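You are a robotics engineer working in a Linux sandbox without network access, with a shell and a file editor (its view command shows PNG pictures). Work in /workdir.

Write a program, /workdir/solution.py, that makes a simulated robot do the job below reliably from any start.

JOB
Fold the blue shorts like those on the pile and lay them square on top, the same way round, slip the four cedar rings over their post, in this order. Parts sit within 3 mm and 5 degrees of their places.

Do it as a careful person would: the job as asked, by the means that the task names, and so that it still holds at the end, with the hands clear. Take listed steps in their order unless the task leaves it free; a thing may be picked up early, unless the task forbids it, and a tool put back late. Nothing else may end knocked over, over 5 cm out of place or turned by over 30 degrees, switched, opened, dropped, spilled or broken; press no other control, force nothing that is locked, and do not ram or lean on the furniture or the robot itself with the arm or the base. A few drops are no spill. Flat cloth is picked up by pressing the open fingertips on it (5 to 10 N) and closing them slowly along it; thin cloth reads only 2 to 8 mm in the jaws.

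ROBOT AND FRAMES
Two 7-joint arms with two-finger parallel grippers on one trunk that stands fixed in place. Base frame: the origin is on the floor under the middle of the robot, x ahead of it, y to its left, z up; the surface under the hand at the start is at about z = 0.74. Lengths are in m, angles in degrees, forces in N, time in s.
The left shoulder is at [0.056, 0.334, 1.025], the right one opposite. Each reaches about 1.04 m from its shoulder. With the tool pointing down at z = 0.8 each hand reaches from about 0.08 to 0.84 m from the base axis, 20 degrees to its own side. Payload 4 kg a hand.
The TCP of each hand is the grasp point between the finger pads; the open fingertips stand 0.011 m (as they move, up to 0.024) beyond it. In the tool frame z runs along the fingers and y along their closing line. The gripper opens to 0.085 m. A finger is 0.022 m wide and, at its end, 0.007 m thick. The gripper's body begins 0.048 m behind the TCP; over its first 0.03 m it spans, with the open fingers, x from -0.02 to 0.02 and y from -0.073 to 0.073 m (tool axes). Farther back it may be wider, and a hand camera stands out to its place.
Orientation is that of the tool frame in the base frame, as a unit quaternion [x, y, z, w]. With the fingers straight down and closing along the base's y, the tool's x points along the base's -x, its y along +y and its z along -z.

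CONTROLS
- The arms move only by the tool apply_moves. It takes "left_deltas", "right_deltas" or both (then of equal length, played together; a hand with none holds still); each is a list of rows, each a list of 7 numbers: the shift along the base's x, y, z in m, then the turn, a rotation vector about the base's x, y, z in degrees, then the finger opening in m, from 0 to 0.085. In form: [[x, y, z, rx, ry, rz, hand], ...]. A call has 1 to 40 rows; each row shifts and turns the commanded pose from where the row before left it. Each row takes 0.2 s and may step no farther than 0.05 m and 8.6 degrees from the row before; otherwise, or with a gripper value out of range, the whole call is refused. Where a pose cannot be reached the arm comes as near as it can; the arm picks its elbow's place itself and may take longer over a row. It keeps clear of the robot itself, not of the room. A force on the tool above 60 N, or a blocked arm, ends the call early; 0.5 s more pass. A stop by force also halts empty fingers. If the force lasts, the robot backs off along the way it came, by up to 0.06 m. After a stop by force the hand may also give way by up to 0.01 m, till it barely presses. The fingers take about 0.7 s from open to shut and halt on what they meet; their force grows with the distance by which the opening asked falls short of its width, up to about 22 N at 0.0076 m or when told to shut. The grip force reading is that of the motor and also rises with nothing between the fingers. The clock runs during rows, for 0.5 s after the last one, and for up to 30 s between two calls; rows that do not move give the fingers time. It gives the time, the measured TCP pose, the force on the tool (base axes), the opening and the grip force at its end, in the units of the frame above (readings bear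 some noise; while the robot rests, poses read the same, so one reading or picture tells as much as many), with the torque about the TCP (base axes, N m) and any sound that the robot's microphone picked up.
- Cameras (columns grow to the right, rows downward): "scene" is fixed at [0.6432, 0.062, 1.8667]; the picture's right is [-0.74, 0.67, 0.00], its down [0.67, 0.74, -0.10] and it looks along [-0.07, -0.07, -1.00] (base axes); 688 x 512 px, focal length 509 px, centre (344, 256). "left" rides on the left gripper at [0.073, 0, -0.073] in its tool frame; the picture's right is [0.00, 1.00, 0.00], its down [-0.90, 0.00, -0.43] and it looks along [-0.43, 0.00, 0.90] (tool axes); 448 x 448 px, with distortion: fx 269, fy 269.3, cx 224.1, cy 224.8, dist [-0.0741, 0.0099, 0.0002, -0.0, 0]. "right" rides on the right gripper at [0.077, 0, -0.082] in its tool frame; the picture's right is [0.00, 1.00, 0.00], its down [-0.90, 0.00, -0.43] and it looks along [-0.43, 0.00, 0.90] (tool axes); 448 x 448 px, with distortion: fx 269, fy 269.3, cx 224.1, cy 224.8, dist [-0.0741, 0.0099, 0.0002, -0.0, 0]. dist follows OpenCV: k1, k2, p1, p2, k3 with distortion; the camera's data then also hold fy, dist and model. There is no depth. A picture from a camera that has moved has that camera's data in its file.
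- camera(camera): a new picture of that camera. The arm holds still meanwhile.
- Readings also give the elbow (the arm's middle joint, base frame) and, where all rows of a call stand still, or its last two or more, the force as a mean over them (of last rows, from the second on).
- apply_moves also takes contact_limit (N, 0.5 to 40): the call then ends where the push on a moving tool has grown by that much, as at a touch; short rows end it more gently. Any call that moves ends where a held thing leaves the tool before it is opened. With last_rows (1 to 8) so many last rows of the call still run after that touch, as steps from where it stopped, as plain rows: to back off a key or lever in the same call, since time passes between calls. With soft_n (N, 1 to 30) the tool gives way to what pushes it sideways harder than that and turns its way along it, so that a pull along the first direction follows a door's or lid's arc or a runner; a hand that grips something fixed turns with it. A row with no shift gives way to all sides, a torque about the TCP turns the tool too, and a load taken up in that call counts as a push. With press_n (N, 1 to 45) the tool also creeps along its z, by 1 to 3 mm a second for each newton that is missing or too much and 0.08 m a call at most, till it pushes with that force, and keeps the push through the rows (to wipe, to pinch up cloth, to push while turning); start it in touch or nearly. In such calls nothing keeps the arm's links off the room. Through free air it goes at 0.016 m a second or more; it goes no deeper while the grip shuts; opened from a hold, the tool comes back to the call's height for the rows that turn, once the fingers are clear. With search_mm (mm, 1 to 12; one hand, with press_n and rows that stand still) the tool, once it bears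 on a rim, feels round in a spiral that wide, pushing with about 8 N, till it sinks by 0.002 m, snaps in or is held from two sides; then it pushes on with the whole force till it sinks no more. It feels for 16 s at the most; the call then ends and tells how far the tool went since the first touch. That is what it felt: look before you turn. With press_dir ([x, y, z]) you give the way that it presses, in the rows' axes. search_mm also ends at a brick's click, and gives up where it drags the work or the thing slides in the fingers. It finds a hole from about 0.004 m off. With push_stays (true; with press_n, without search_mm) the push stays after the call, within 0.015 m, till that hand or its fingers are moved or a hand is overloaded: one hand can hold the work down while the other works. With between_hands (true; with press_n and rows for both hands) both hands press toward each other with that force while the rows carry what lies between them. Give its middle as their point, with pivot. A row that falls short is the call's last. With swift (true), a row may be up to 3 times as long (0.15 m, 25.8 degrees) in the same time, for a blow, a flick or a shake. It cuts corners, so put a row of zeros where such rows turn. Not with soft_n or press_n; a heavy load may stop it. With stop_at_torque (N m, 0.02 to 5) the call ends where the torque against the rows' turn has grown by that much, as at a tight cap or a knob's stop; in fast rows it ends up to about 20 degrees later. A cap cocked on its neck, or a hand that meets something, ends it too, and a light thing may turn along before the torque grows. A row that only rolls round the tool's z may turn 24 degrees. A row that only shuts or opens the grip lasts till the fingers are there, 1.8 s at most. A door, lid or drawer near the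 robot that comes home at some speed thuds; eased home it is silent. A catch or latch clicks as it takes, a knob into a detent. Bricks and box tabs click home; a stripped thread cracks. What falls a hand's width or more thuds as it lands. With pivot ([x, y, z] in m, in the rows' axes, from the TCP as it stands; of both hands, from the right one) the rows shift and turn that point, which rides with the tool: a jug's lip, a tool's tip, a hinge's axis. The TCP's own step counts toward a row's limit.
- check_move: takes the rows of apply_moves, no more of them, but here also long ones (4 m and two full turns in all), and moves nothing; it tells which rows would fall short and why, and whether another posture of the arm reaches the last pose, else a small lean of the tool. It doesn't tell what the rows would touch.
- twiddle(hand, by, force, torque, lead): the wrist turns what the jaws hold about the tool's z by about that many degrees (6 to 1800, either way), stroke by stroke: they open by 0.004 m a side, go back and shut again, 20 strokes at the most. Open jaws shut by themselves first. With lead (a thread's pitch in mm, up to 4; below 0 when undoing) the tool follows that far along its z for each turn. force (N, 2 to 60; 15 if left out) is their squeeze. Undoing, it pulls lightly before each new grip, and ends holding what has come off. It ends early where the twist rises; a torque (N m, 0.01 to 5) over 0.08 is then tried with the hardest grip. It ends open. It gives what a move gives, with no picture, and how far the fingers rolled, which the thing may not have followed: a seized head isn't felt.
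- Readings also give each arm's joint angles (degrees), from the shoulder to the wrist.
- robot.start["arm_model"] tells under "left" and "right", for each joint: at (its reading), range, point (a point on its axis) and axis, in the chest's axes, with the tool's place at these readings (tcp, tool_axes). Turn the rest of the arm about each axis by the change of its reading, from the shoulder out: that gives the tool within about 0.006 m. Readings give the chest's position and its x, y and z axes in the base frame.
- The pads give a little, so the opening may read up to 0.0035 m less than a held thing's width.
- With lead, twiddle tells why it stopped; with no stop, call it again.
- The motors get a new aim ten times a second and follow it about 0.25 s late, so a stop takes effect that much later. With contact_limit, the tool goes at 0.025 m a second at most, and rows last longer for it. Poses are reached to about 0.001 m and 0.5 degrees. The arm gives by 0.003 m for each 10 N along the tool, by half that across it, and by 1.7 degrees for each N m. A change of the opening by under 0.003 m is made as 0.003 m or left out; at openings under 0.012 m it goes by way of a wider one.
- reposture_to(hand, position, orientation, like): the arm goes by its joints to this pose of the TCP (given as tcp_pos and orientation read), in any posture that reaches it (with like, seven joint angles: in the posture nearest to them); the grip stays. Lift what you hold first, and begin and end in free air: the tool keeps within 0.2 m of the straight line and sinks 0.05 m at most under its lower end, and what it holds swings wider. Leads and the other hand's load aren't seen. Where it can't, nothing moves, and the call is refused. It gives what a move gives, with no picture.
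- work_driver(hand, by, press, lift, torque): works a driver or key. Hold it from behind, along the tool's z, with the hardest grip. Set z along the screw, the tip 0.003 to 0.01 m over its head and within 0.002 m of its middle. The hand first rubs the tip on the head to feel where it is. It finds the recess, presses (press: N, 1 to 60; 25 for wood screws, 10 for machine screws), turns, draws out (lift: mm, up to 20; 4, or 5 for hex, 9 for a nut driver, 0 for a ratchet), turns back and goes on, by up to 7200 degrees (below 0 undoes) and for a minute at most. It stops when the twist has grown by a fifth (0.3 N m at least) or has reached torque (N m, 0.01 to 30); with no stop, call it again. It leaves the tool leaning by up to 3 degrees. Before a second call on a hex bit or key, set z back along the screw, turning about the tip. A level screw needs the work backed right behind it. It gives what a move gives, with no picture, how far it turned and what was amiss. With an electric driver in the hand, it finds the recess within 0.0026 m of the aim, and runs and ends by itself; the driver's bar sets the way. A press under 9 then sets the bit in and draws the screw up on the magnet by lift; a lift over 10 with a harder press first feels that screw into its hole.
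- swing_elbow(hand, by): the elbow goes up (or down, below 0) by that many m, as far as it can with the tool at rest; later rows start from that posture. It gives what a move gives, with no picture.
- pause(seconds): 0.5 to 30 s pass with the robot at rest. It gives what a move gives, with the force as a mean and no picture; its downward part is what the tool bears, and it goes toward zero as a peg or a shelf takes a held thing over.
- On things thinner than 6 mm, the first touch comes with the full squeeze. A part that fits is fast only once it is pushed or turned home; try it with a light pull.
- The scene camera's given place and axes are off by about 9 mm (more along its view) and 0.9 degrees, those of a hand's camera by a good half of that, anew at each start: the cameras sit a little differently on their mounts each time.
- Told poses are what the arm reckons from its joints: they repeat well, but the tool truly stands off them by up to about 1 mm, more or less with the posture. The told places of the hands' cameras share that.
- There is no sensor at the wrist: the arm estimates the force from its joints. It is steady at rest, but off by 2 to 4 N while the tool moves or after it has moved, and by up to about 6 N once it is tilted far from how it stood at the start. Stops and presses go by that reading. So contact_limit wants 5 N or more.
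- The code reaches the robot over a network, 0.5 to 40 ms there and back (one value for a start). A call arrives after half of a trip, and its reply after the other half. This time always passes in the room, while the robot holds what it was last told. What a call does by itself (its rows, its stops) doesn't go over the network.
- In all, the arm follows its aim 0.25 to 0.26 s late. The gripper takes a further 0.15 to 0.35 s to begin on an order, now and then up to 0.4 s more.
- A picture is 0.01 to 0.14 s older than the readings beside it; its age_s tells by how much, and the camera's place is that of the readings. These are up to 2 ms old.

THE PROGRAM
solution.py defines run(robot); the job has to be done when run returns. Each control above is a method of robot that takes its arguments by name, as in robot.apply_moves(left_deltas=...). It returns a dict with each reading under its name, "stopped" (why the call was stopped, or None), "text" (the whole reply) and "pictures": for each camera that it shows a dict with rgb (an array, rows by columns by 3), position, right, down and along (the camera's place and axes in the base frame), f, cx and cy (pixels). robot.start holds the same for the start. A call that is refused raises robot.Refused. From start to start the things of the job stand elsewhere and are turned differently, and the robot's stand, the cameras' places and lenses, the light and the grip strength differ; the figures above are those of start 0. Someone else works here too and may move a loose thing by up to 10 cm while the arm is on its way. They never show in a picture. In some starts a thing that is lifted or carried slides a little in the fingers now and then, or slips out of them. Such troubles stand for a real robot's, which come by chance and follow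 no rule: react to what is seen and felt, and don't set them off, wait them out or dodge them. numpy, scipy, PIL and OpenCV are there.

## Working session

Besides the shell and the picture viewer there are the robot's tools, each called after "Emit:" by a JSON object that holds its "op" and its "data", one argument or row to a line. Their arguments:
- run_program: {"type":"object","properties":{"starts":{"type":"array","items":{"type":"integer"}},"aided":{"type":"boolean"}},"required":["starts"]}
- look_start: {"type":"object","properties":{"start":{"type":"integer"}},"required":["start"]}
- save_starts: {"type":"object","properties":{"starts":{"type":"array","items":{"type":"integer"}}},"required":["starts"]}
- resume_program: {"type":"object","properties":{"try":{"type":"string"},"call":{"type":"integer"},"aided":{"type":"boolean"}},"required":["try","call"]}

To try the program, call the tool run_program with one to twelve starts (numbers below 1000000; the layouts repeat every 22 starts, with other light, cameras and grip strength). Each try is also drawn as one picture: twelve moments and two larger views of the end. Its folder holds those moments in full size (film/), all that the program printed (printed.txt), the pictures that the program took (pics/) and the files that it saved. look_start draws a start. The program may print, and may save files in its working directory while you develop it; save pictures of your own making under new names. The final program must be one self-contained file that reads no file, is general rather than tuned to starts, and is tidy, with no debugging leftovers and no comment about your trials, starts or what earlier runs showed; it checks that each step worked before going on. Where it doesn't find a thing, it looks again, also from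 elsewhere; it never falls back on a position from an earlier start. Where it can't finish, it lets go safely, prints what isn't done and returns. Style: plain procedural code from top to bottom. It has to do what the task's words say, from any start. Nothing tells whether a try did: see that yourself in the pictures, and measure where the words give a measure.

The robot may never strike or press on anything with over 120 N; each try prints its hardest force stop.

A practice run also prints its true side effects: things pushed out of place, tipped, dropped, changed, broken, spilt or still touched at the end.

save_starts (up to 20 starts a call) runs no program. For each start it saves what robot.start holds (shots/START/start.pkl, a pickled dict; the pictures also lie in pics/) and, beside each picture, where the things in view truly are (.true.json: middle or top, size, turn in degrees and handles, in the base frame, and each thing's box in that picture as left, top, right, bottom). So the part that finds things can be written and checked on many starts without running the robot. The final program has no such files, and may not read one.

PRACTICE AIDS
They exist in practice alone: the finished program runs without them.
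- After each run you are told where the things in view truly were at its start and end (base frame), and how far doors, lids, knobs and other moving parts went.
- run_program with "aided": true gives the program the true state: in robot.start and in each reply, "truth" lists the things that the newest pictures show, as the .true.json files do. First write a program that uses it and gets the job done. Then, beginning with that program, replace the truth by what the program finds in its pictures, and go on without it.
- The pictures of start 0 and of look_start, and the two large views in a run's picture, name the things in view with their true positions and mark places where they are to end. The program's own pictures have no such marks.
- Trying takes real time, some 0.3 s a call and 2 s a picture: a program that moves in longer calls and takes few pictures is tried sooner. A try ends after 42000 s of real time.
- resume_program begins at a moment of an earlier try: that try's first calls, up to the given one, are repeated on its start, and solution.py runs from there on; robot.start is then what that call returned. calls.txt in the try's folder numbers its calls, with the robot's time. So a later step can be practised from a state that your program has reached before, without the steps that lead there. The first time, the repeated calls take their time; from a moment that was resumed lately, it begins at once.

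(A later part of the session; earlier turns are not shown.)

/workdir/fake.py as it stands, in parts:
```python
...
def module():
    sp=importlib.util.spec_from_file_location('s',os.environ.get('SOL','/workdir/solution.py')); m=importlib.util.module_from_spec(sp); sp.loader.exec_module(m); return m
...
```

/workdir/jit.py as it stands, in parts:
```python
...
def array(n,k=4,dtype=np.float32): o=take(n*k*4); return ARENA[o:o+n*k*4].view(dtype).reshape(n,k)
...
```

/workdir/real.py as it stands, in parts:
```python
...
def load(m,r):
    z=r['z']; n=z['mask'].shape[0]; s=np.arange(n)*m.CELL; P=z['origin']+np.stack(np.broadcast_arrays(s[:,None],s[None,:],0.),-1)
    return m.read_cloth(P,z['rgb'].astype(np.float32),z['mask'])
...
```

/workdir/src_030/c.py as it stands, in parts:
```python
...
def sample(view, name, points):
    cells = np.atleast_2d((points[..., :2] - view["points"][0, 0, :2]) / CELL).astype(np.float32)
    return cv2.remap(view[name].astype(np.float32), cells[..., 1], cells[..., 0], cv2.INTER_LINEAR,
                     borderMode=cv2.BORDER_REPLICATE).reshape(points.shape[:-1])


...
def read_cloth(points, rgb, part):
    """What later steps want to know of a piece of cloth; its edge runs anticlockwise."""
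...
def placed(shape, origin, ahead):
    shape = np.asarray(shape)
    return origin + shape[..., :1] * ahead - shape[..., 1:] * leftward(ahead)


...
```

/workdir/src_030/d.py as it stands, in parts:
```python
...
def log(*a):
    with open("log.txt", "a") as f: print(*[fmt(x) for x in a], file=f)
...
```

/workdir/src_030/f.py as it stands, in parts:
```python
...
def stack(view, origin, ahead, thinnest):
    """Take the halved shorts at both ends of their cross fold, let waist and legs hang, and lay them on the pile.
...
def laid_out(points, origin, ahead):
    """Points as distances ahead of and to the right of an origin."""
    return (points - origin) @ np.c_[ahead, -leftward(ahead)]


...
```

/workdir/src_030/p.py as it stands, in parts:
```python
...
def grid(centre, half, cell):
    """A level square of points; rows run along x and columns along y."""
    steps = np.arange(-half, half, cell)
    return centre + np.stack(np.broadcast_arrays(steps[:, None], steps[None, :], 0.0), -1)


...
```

View /workdir/v/a.png

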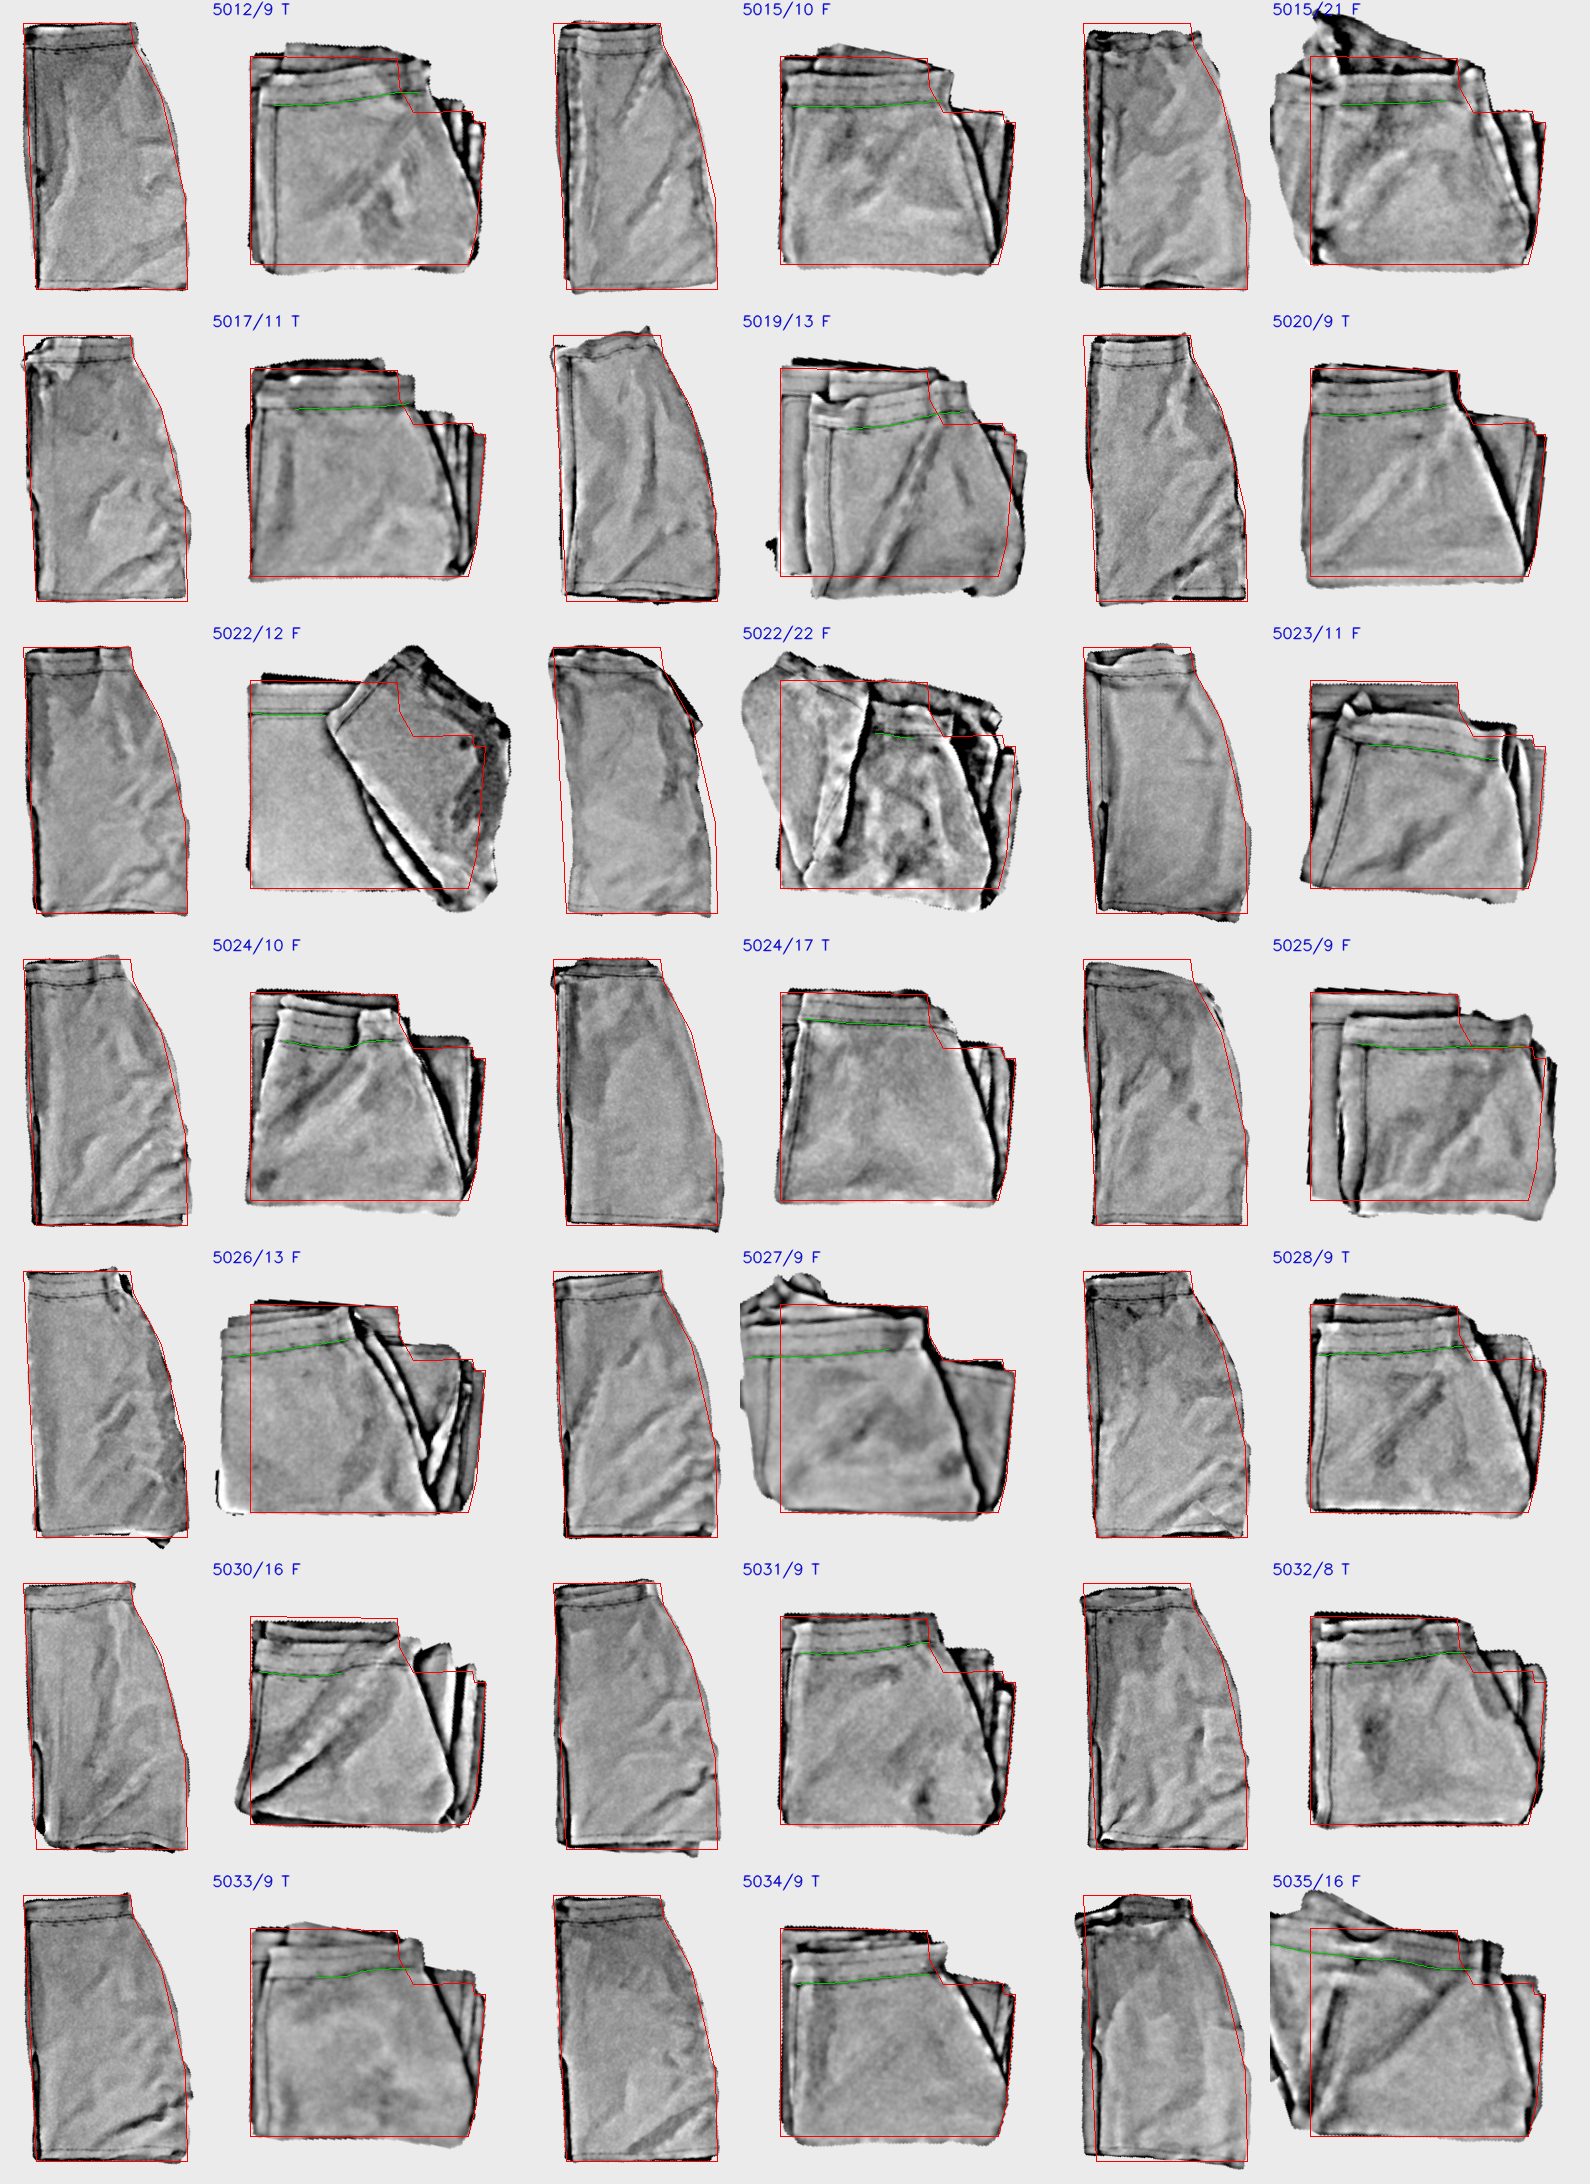

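```bash
cd /workdir; export OMP_NUM_THREADS=1; cat tv.py | head -30; python tv.py 030 300 6 6008:7:8 6013:8:9 6030:7:8 6009:9:10 6031:17:18 6013:15:16 6035:8:9 6020:11:12 6016:8:9
```

```text
# views in the table's frame, with grips (orange), releases of the lay before (green), the pile and the reach circles
import sys,re,pickle,cv2,numpy as np
from fake import module
m=module(); run=sys.argv[1]; W=int(sys.argv[2]); N=int(sys.argv[3]); ims=[]
for st in sys.argv[4:]:
    st,a,b=st.split(':'); d=f'runs/{run}_start{st}'; L=open(d+'/log.txt').read(); m.now.update(pickle.load(open(d+'/world.pkl','rb'))); O,A=m.now['table']; Lf=m.leftward(A)
    for k in range(int(a),int(b)+1):
        z=np.load(f'{d}/v{k:02d}.npz'); P=m.grid(z['origin']+[.6,.6,0],.6,m.CELL); S=W/1.3
        M=np.array([[-Lf[1],-Lf[0],0],[-A[1],-A[0],0]])*m.CELL*S; px=lambda p:np.c_[(.6-(np.atleast_2d(p)-O)@Lf)*S,(.74-(np.atleast_2d(p)-O)@A)*S]; M[:,2]=px(P[0,0])[0]
        rgb=np.clip(z['rgb'].astype(float)*1.25,0,255).astype(np.uint8)[...,::-1]; im=cv2.warpAffine(cv2.GaussianBlur(rgb,(0,0),.5),M,(W,int(.9*S)))
        ip=lambda p:np.round(px(p)).astype(np.int32)
        cv2.polylines(im,[ip(np.array([m.on_table(0,-.8),m.on_table(0,.8),m.on_table(.72,.8),m.on_table(.72,-.8)]))],True,(0,0,255),1)
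        for s in (1,-1): cv2.circle(im,tuple(ip(np.array([.057,.334*s,0]))[0].tolist()),int(.95*S),(200,200,200))
        pre=L[:L.index(f'VIEW {k} ')]; T=L[L.index(f'VIEW {k} '):].split('\nVIEW')[0]; op=re.findall(r'> (open_out|spread|halve|stack|take_up|fetch)',T)
        g=T.split('< grip')[0].split('\n')[-2] if '< grip' in T else ''
        for p in re.findall(r'[lr]:(\[.*?\])',g): cv2.drawMarker(im,tuple(ip(np.array(eval(p)))[0].tolist()),(0,140,255),cv2.MARKER_TILTED_CROSS,10,2)
        last=pre.split('\nVIEW')[-1]
        if '< lay' in last:
            for p in re.findall(r'[lr]:(\[.*?\])',last.split('< lay')[0].split('\n')[-3]): cv2.circle(im,tuple(ip(np.array(eval(p)))[0].tolist()),4,(0,255,0),1)
            pl=eval(re.findall(r'> lay real=\d+ \w+ (\[.*?\]\])',last)[-1]); cv2.arrowedLine(im,*[tuple(ip(np.array(pl[1])-t*np.array(pl[2]))[0].tolist()) for t in (.44,0)],(0,255,0),1,tipLength=.05)
        cv2.putText(im,f"{st}.{k} {op[-1] if op else ''}",(2,12),0,.45,(0,255,255),1,cv2.LINE_AA); ims.append(im)
ims+=[ims[0]*0]*(-len(ims)%N); cv2.imwrite('v/a.png',np.vstack([np.hstack(ims[k:k+N]) for k in range(0,len(ims),N)]))
```

View /workdir/v/a.png

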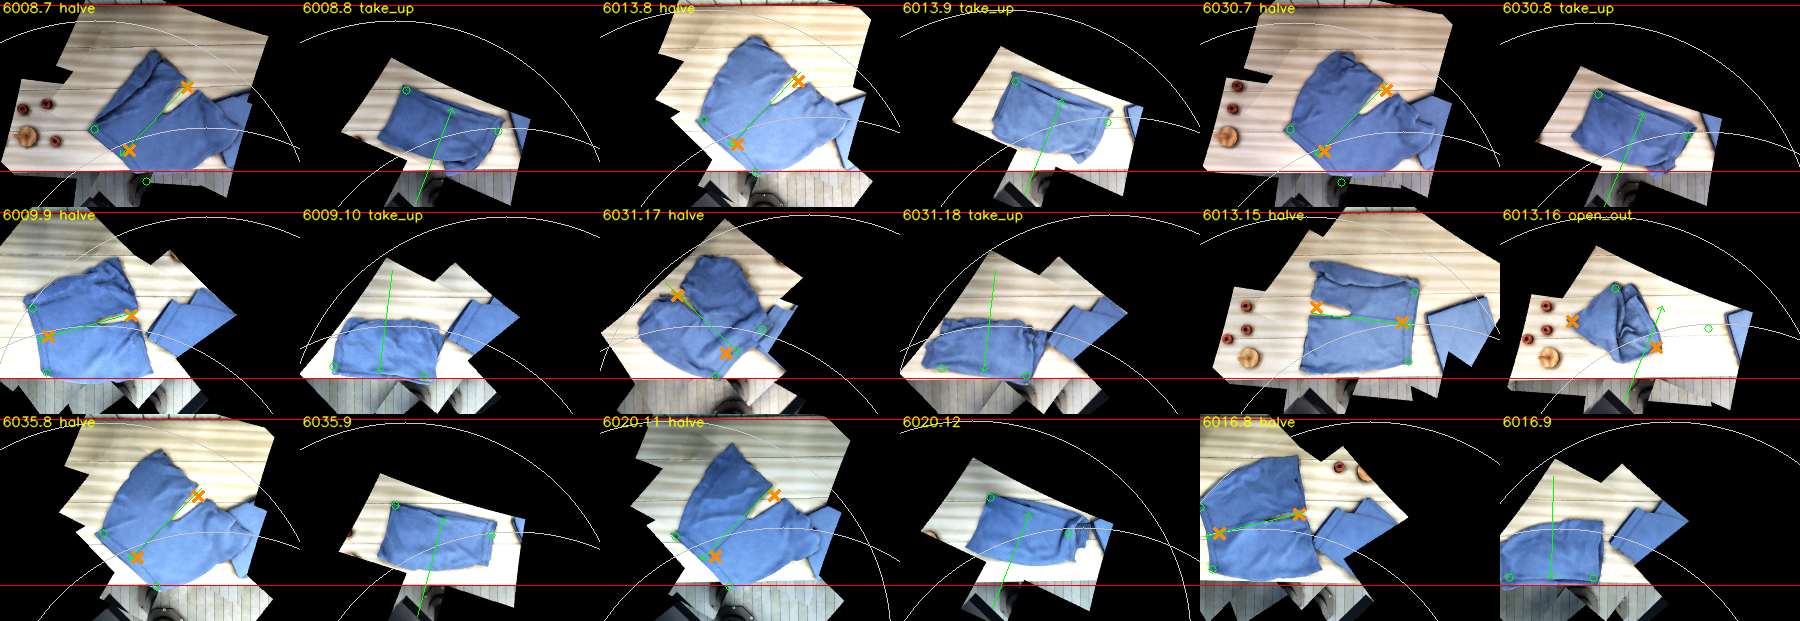

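```bash
cd /workdir; export OMP_NUM_THREADS=1; grep -h BERTH runs/030_*/log.txt; grep -h BERTH runs/029_*/log.txt; python tv.py 030 290 7 6016:12:18 6026:13:18 6009:11:17 6038:12:16 6035:13:18 6030:10:17 6013:10:14 6041:13:17
```

```text
BERTH [0.851, 0.192, 0.74] -29.205 from [0.883, 0.446, 0.74] 23.295
BERTH [0.427, -0.621, 0.74] 12.973 from [0.328, -0.861, 0.74] -47.027
BERTH [0.832, 0.138, 0.74] -30.086 from [0.849, 0.321, 0.74] 22.414
BERTH [0.431, -0.609, 0.74] 11.015 from [0.282, -0.993, 0.74] -48.985
BERTH [0.831, 0.168, 0.74] -41.843 from [0.879, 0.436, 0.74] 33.157
BERTH [0.826, 0.136, 0.74] -24.547 from [0.911, 0.163, 0.74] 27.953
BERTH [0.451, -0.624, 0.74] 14.076 from [0.409, -0.808, 0.74] -45.924
BERTH [0.842, 0.232, 0.74] -29.039 from [0.884, 0.444, 0.74] 23.461
BERTH [0.419, -0.607, 0.74] 5.24 from [0.33, -0.861, 0.74] -47.26
BERTH [0.834, 0.194, 0.74] -22.653 from [0.848, 0.322, 0.74] 22.347
BERTH [0.433, -0.608, 0.74] 11.014 from [0.284, -0.993, 0.74] -48.986
BERTH [0.841, 0.226, 0.74] -49.573 from [0.88, 0.439, 0.74] 32.927
BERTH [0.731, -0.446, 0.74] 31.49 from [0.731, -0.446, 0.74] 8.99
BERTH [0.634, -0.417, 0.74] 5.385 from [0.814, -0.497, 0.74] -17.115
BERTH [0.411, -0.61, 0.74] 3.23 from [0.283, -0.992, 0.74] -49.27
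BERTH [0.606, -0.37, 0.74] -10.443 from [0.826, -0.41, 0.74] -10.443
BERTH [0.688, -0.493, 0.74] 31.804 from [0.808, -0.453, 0.74] 16.804
BERTH [0.835, 0.226, 0.74] -49.504 from [0.878, 0.438, 0.74] 32.996
BERTH [0.826, 0.192, 0.74] -24.929 from [0.911, 0.164, 0.74] 27.571
BERTH [0.652, -0.492, 0.74] 23.395 from [0.812, -0.452, 0.74] 0.895
BERTH [0.7, -0.423, 0.74] 20.379 from [0.72, -0.423, 0.74] 20.379
BERTH [0.625, -0.46, 0.74] 11.714 from [0.785, -0.5, 0.74] 11.714
BERTH [0.631, -0.521, 0.74] 26.155 from [0.791, -0.521, 0.74] 26.155
BERTH [0.619, -0.522, 0.74] 24.749 from [0.799, -0.522, 0.74] 9.749
```

View /workdir/v/a.png

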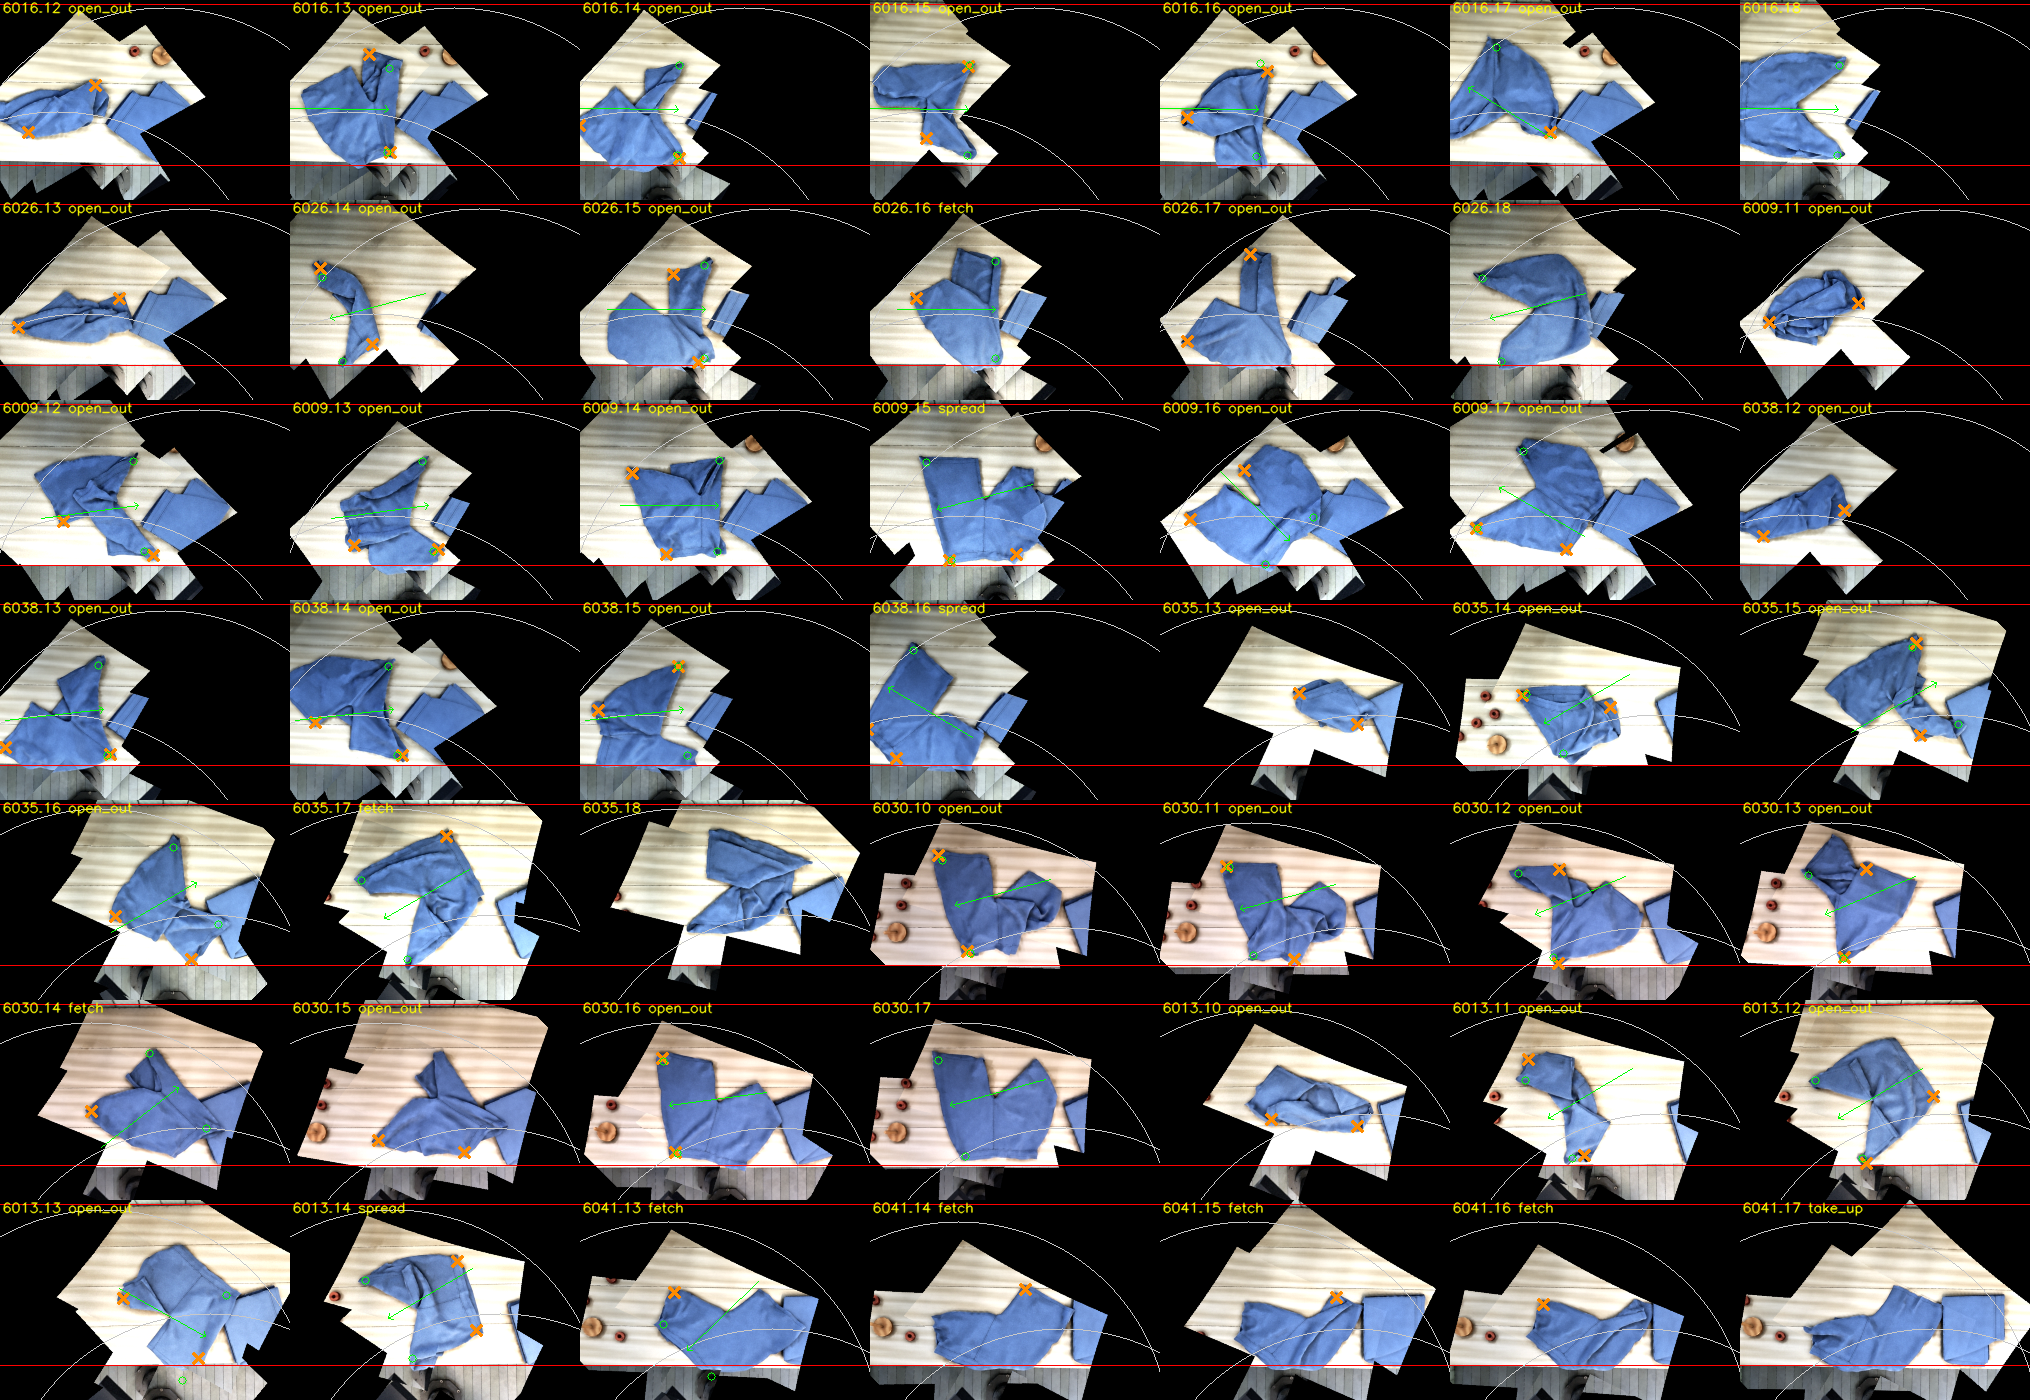

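```bash
cd /workdir; diff -r src src_030 && echo same; cat src/b.py; cat src/s.py | head -60
```

```text
same


# ---------------------------------------------------------------- moving the pile

def look_at_pile(height=0.5):
    return look(placed(PILE_MIDDLE, *now["pile"]), height, now["height"], pile=True)


def find_pile(view):
    """Note where a view shows the pile, even if the shorts touch it. False if its outline does not fit."""
    if view:
        headings = heading(now["pile"][1]) + np.array([-20, 0, 20])
        origin, ahead, apart, _ = fit_shape(view, now["outline"], headings, placed(PILE_MIDDLE, *now["pile"]))
        if np.median(apart) < 0.008:
            now["pile"] = origin, ahead
            return True
    return False


def pile_offset(goal):
    """The shift of the pile's middle and the turn that lead to a goal."""
    return placed(PILE_MIDDLE, *goal) - placed(PILE_MIDDLE, *now["pile"]), wrap(heading(goal[1]) - heading(now["pile"][1]))


def pile_error(goal):
    shift, roll = pile_offset(goal)
    return np.hypot(span(shift, 0), 0.003 * roll)


def drag(goal):
    """Press the open fingertips on the bare pile and draw it toward a pose."""
    shift, roll = pile_offset(goal)
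    part = min(1, 30 / max(abs(roll), 1))
    start = at(placed(PILE_MIDDLE, *now["pile"]), TABLE + PILE_HEIGHT)
    hand = nearest(start, start + part * shift)
    closing = outward(hand, start + 0.3 * part * shift) + 90 - 0.3 * part * roll
    poses = []
    for k in np.linspace(0, part, 4):
        rotation = level(hand, start + k * shift + 0.03 * UP, way(closing + 1.2 * k * roll))
        poses.append((start + k * shift - tip_offset(rotation, 0.08), rotation, 0.08, 3))
    p, rotation = poses[0][:2]
    rest(other(hand))
    travel(hand, p + 0.1 * UP, reaching(hand, p + 0.1 * UP, rotation))
    go(hand, p + 0.015 * UP, rotation, 0.08)
    go(hand, p - 0.006 * UP, contact_limit=6)
    sunk = (position(hand) - p)[2] * UP
    move({hand: [(q + sunk, *others) for q, *others in poses[:1] + poses]}, step=0.015, press_n=26, press_dir=[0, 0, -1])
    rise(hand)
    now["pile"] = part_way(now["pile"], goal, part)
    return True


def prodding(hand, start, end, normal):
    """A rotation in which the shut fingertips push the pile's side while the rest of the hand stays clear of it. Or None."""
    out = outward(hand, end)
    for lean in range(0, 65, 8):
        for skew in (0, -25, 25):
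            for camera in (way(out), normal, -normal):
                rotation = frame(turn(way(out + skew - 90), lean).apply(-UP), camera)
                offset = tip_offset(rotation, 0)
                body = rotation.apply(hand_corners(0)[4:]) - offset
                if ((body[:, 2] > np.where(body @ normal > -0.005, 0.06, 0.004)).all() and abs(wrap(yaw_of(rotation) - out)) < 140
                        and all(slack(hand, p - offset, rotation) > 0 for p in (start, end))):
                    return rotation
    return None


def work_left(goal, shift, roll):
    """How much pushing these offsets from a goal need. What lies too far out is hard to bring back, and turning drives it out."""
    middle = placed(PILE_MIDDLE, *goal)
    arm = at(middle - shoulder(nearest(middle)))
    beyond = over(-dot(shift, unit(arm)) + 0.0006 * abs(roll) + 0.15 * abs(dot(shift, leftward(unit(arm)))), 0)
    return np.hypot(span(shift, 0), 0.003 * roll) + 2 * beyond * (span(arm, 0) > 0.64)


def plan_pushes(goal):
    """Straight pushes on the pile's sides, the best first: the work left, start, end, the side's normal, the pile's new pose."""
    side, part, slant = (values.ravel() for values in np.meshgrid(range(4), np.linspace(0, 1, 11), (-20, -10, 0, 10, 20)))
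    first, last = (placed(PILE_SIDES[side, k], *now["pile"]) for k in (0, 1))
    start, normal = first + part[:, None] * (last - first), -leftward(unit(last - first))
    along, arm = way(heading(normal) + slant), start - placed(PILE_MIDDLE, *now["pile"])
    shift, roll = pile_offset(goal)
    turned, slips, ends = 0 * part, 0 * part, []
    for length in np.arange(0.004, 0.17, 0.004):
        lever = span(arm, 0)[:, None] * way(heading(arm) + turned)
        spin = np.cross(lever, along)[:, 2] / (PILE_GYRATION ** 2 + dot(arm, arm))
        slips += 0.0002 * over(abs(wrap(heading(along - spin[:, None] * leftward(lever)) - heading(normal) - turned)), 25)
        turned = turned + np.degrees(0.004 * spin)
        moved = length * along + arm - span(arm, 0)[:, None] * way(heading(arm) + turned)
        work = np.maximum(*(work_left(goal, shift - k * moved, roll - k * turned) for k in (1, 1.15)))
        ends.append((work + slips + 0.1 * length, length + 0 * part, turned, *moved.T))
    ends = np.array(ends)
    works, lengths, turned, *moved = ends[ends[:, 0].argmin(0), :, range(len(part))].T
    for k in np.argsort(works):
        ahead = way(heading(now["pile"][1]) + turned[k])
        origin = start[k] - arm[k] + np.transpose(moved)[k] - placed(PILE_MIDDLE, 0, ahead)
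        yield works[k], start[k] - 0.035 * along[k], start[k] + (lengths[k] - 0.008) * along[k], normal[k], (origin, ahead)


def push(goal):
    """Give the pile the best push toward a pose that a hand can make."""
    obstacles = np.vstack([now["shorts"], *(thing["place"] for thing in now["things"])])
    for work, start, end, normal, pose in plan_pushes(goal):
        worthwhile = work < work_left(goal, *pile_offset(goal)) - 0.002 and (span(obstacles, start - 0.03 * normal) > 0.07).all()
        for hand in sorted(HANDS, key=lambda hand: span(end, shoulder(hand))) if worthwhile else []:
            rotation = prodding(hand, start, end, normal)
            if rotation is not None:
                start, end = (at(p, TABLE + 0.005) - tip_offset(rotation, 0) for p in (start, end))
                rest(other(hand))
                hover(hand, start, rotation)
                go(hand, start + 0.06 * UP, rotation, 0.0)
                if move({hand: [(start, None, None, 2), (end, None, None, int(span(start, end) / 0.02) + 1)]}):
                    now["pile"] = pose
                back = position(hand) + 0.02 * unit(start - end)
                move({hand: [(back,), (back + 0.06 * UP, reaching(hand, back + 0.06 * UP, rotation))]})
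                return True
    return False


def move_pile(goal, tolerance, bare):
    """Bring the pile to a pose, looking after each stroke.

    Pushing it from the side keeps its layers together. It is only drawn while it is bare, where no push would do.
    """
    for attempt in range(12):
        before, middle, shift = now["pile"], placed(PILE_MIDDLE, *now["pile"]), pile_offset(goal)[0]
        inward = span(middle, shoulder(nearest(middle))) - span(middle + shift, shoulder(nearest(middle)))
        strokes = [drag] if bare and inward > 0.06 else [push] + [drag] * int(bare and pile_error(goal) > 0.04)
        if pile_error(goal) < tolerance or not any(stroke(goal) for stroke in strokes):
            break
        if not any(find_pile(look_at_pile(height)) for height in (0.5, 0.58)) or pile_error(before) < 0.002:
            break
    return pile_error(goal) < 0.045


# ---------------------------------------------------------------- the table and what is on it

def brightening(pictures, normal, offsets, along):
    """How strongly the pictures turn from dark to bright across a line, for each offset along its normal."""
    points = TABLE * UP + offsets[:, None, None] * normal + along[:, None] * leftward(normal)
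    total = np.zeros(len(offsets))
    for picture in pictures:
        rgb, seen = colours(picture, points)
        shade = np.log(rgb.sum(-1) + 30)
        seen &= (rgb.max(-1) > 30) & ~blue(rgb)
        step = shade[4:] - shade[:-4]
        total[2:-2] += (np.sign(step) * np.clip(abs(step) - 0.15, 0, 0.5) * (seen[4:] & seen[:-4])).sum(1)
    return gaussian_filter1d(total, 1)


def find_table(first, later):
    """The middle of the table's front edge and the direction into the table. Its ends show only in later pictures."""
    offsets, angles = np.arange(0.3, 0.65, 0.004), np.arange(-70, 70.1, 1.0)
    scores = np.array([brightening(first, way(a), offsets, np.arange(-0.7, 0.7, 0.02)) for a in angles])
    best = np.unravel_index(scores.argmax(), scores.shape)
    ahead, front = way(angles[best[0]]), offsets[best[1]]
    middles, depths = np.arange(-0.45, 0.45, 0.004), front + np.arange(0.02, TABLE_DEPTH, 0.02)
    right = brightening(first + later, leftward(ahead), middles - TABLE_LENGTH / 2, -depths)
    left = brightening(first + later, -leftward(ahead), -middles[::-1] - TABLE_LENGTH / 2, depths)[::-1]
    return at(front * ahead + bool(later) * middles[(left + right).argmax()] * leftward(ahead), TABLE), ahead


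def on_table(depth, along):
    """The point so far into the table and so far to the left of its middle."""
    front, ahead = now["table"]
    return front + np.multiply.outer(depth, ahead) + np.multiply.outer(along, leftward(ahead))


def off_table(points, margin):
    """How far points lie outside the table top, shrunk by a margin."""
    front, ahead = now["table"]
    depth, along = dot(points - front, ahead), dot(points - front, leftward(ahead))
    return over(abs(depth - TABLE_DEPTH / 2), TABLE_DEPTH / 2 - margin) + over(abs(along), TABLE_LENGTH / 2 - margin)


def on_pile(points, margin, pose=None):
    return depth_in(points, *(pose or now["pile"]), (-margin, FOLDED_LENGTH + margin), (-FOLDED_WIDTH - margin, margin))


def scan(depth=0.21, shift=0.0):
    """Pictures along the whole table."""
    pictures = []
    for along in (0.57, 0.19, -0.19, -0.57):
        target = on_table(depth, along + shift)
        hand = nearest(target)
        pictures.append(glance(hand, target, 0.52, np.clip(wrap(heading(now["table"][1]) - outward(hand, target)), -60, 60)))
    return pictures


def lying_place(eye, p):
    """Where a thing truly is that shows at a point of the table: it may have fallen on the pile."""
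    raised = p + (eye - p) * (now.get("height", 0) + 0.004) / (eye[2] - p[2])
    return raised if "pile" in now and on_pile(raised, -0.01) else p
```

```bash
cd /workdir; export OMP_NUM_THREADS=1; cat > hv.py <<'E'
# before and after each halving, in the strip's frame
import sys,re,glob,pickle,cv2,numpy as np
from fake import module
m=module(); ims=[]
for a in sys.argv[2:]:
    st,k=a.split(':'); k=int(k); d=f'runs/{sys.argv[1]}_start{st}'; L=open(d+'/log.txt').read()
    T=L[L.index(f'VIEW {k} '):].split('\nVIEW')[0]; f=[x for x in T.split('\n') if x.startswith('< fit_shape')][0]
    o,ah=[np.array(eval(x)) for x in re.findall(r'\[[^\[]*?\]',f)[:2]]
    z=np.load(f'{d}/v{k:02d}.npz'); v=m.read_cloth(m.grid(z['origin']+[.6,.6,0],.6,m.CELL),z['rgb'].astype(np.float32),z['mask']>0)
    S=750; rx=(-.28,.32); ry=(-.08,.36); X=np.arange(rx[1],rx[0],-1/S); Y=np.arange(*ry,1/S); P=m.placed(np.stack(np.broadcast_arrays(X[:,None],Y[None,:]),-1),o,ah)
    s=v['shade']; hp=s-cv2.GaussianBlur(s,(0,0),4); g=np.clip(150+hp*300+(s-np.median(s[v['mask']>0]))*130,0,255); g[v['mask']==0]=235; v['g']=g
    im=cv2.cvtColor(m.sample(v,'g',P).astype(np.uint8),cv2.COLOR_GRAY2BGR); px=lambda p:np.round(np.c_[(p[:,1]-ry[0])*S,(rx[1]-p[:,0])*S]).astype(np.int32)
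    cv2.polylines(im,[px(m.HALVED)],True,(0,0,255),1); t=eval(T.split('\n')[0][T.index('{'):])
    for p in px(m.laid_out(np.array(t['own_corners']),o,ah)): cv2.circle(im,tuple(p.tolist()),4,(0,160,0),2)
    cv2.putText(im,a,(2,14),0,.5,(200,0,0),1,cv2.LINE_AA); ims.append(im)
cv2.imwrite('v/a.png',np.hstack(ims))
E
python hv.py 030 6008:8 6013:9 6030:8 6009:10 6031:18; python - <<'E'
import glob,re
for d in sorted(glob.glob('/workdir/runs/02[679]_*')+glob.glob('/workdir/runs/030_*')):
    try: L=open(d+'/log.txt').read().split('\n')
    except: continue
    for i,l in enumerate(L):
        if l.startswith('> halve'):
            lead=l.split()[3][0]; w='r' if lead=='l' else 'l'; G=[]
            for j,x in enumerate(L[i+1:]):
                if x.startswith('< halve'): break
                g={h:(int(le),float(ga)*1000) for h,p,le,F,ga in re.findall(r'([lr]):\[(.*?)\] lean(\d+) F\[(.*?)\] g([\d.]+)',x)}
                if len(g)==2 and g[w][1]<30: G.append(g)
            nx=[x for x in L[i+j:i+j+8] if x.startswith('< halved_neatly')]
            if G: print(d[-4:],lead,'lean',G[0][w][0],'waist %.1f>%.1f'%(G[0][w][1],G[-1][w][1]),'hem %.1f>%.1f'%(G[0][lead][1],G[-1][lead][1]),nx[0][17:] if nx else '-',end=' ;; ')
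E
```

```text
5000 l lean 27 waist 2.8>2.4 hem 6.0>4.4 - ;; 5001 l lean 55 waist 3.6>3.2 hem 2.3>2.3 - ;; 5001 l lean 55 waist 4.8>4.4 hem 6.0>4.8 - ;; 5002 l lean 23 waist 3.4>2.7 hem 4.2>4.2 - ;; 5002 r lean 11 waist 10.3>5.3 hem 4.9>4.6 - ;; 5003 l lean 44 waist 4.0>2.3 hem 6.9>5.0 - ;; 5004 r lean 51 waist 9.2>8.0 hem 4.4>4.4 - ;; 5005 l lean 25 waist 3.2>2.9 hem 8.0>3.6 - ;; 5005 l lean 25 waist 4.7>4.7 hem 10.1>4.0 - ;; 5006 l lean 19 waist 5.5>1.5 hem 3.3>3.3 - ;; 5007 l lean 55 waist 3.6>3.6 hem 6.8>4.0 - ;; 5008 l lean 55 waist 9.9>3.0 hem 4.6>3.4 - ;; 5009 l lean 27 waist 3.0>2.2 hem 5.2>4.8 - ;; 5010 l lean 23 waist 4.0>3.6 hem 4.0>4.0 - ;; 5011 l lean 20 waist 4.8>4.0 hem 5.6>4.8 - ;; 5012 l lean 17 waist 2.9>2.9 hem 4.0>4.0 rue ;; 5013 l lean 25 waist 2.9>2.9 hem 4.5>3.5 alse ;; 5015 l lean 27 waist 2.5>2.5 hem 4.5>4.5 rue ;; 5015 l lean 23 waist 3.6>3.6 hem 4.5>4.5 rue ;; 5016 l lean 18 waist 4.7>4.7 hem 3.5>3.5 alse ;; 5016 l lean 11 waist 5.9>5.5 hem 23.0>0.0 - ;; 5017 l lean 44 waist 6.5>5.3 hem 3.4>4.2 rue ;; 5018 l lean 55 waist 8.5>2.8 hem 3.9>3.9 alse ;; 5019 r lean 45 waist 4.0>3.6 hem 4.9>4.9 rue ;; 5019 r lean 42 waist 10.4>4.3 hem 4.0>3.6 alse ;; 5020 l lean 53 waist 4.4>2.8 hem 4.4>4.0 rue ;; 5021 l lean 16 waist 2.8>2.8 hem 3.6>3.6 alse ;; 5021 l lean 12 waist 11.6>10.0 hem 6.8>4.8 alse ;; 5022 l lean 25 waist 2.9>2.9 hem 6.7>3.6 rue ;; 5022 r lean 12 waist 9.1>9.6 hem 3.1>3.1 rue ;; 5023 l lean 55 waist 5.1>4.4 hem 4.1>4.1 rue ;; 5024 l lean 24 waist 2.5>2.5 hem 4.0>4.0 rue ;; 5024 l lean 26 waist 4.0>4.0 hem 5.5>3.2 rue ;; 5025 l lean 40 waist 10.4>9.7 hem 4.1>4.1 rue ;; 5026 r lean 42 waist 5.3>2.1 hem 3.7>3.7 rue ;; 5027 l lean 29 waist 2.8>2.4 hem 5.9>3.5 rue ;; 5028 l lean 16 waist 2.0>2.4 hem 4.4>4.0 rue ;; 5029 l lean 55 waist 26.9>26.9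 hem 42.0>42.0 - ;; 5029 l lean 55 waist 9.2>3.2 hem 5.7>2.1 alse ;; 5030 l lean 56 waist 3.6>2.8 hem 4.8>4.8 rue ;; 5031 l lean 17 waist 2.3>2.3 hem 4.4>4.8 rue ;; 5032 l lean 23 waist 2.9>2.9 hem 4.3>4.3 rue ;; 5033 l lean 18 waist 2.4>2.4 hem 5.7>4.1 rue ;; 5034 l lean 17 waist 2.6>2.6 hem 16.3>3.5 rue ;; 5035 l lean 12 waist 4.7>4.0 hem 3.6>3.6 alse ;; 5035 l lean 12 waist 5.0>4.7 hem 3.6>3.6 rue ;; 6008 l lean 55 waist 2.0>2.0 hem 5.2>4.8 alse ;; 6008 l lean 55 waist 4.0>3.6 hem 4.8>4.0 rue ;; 6009 r lean 45 waist 3.2>3.2 hem 3.6>3.6 alse ;; 6013 l lean 56 waist 2.0>1.5 hem 4.4>4.4 alse ;; 6013 l lean 51 waist 8.3>0.3 hem 4.1>4.1 - ;; 6016 r lean 49 waist 3.2>2.7 hem 4.7>4.7 rue ;; 6019 l lean 46 waist 5.3>5.3 hem 5.3>3.6 rue ;; 6020 l lean 55 waist 4.8>4.4 hem 4.0>3.6 rue ;; 6026 r lean 46 waist 4.4>4.4 hem 4.1>4.1 rue ;; 6030 l lean 55 waist 3.9>3.3 hem 7.2>7.2 alse ;; 6031 r lean 53 waist 13.9>3.2 hem 2.3>2.3 rue ;; 6031 r lean 42 waist 4.1>4.1 hem 13.6>4.1 alse ;; 6035 l lean 55 waist 2.4>2.0 hem 4.8>3.7 rue ;; 6038 r lean 47 waist 5.1>2.3 hem 3.5>3.5 rue ;; 
```

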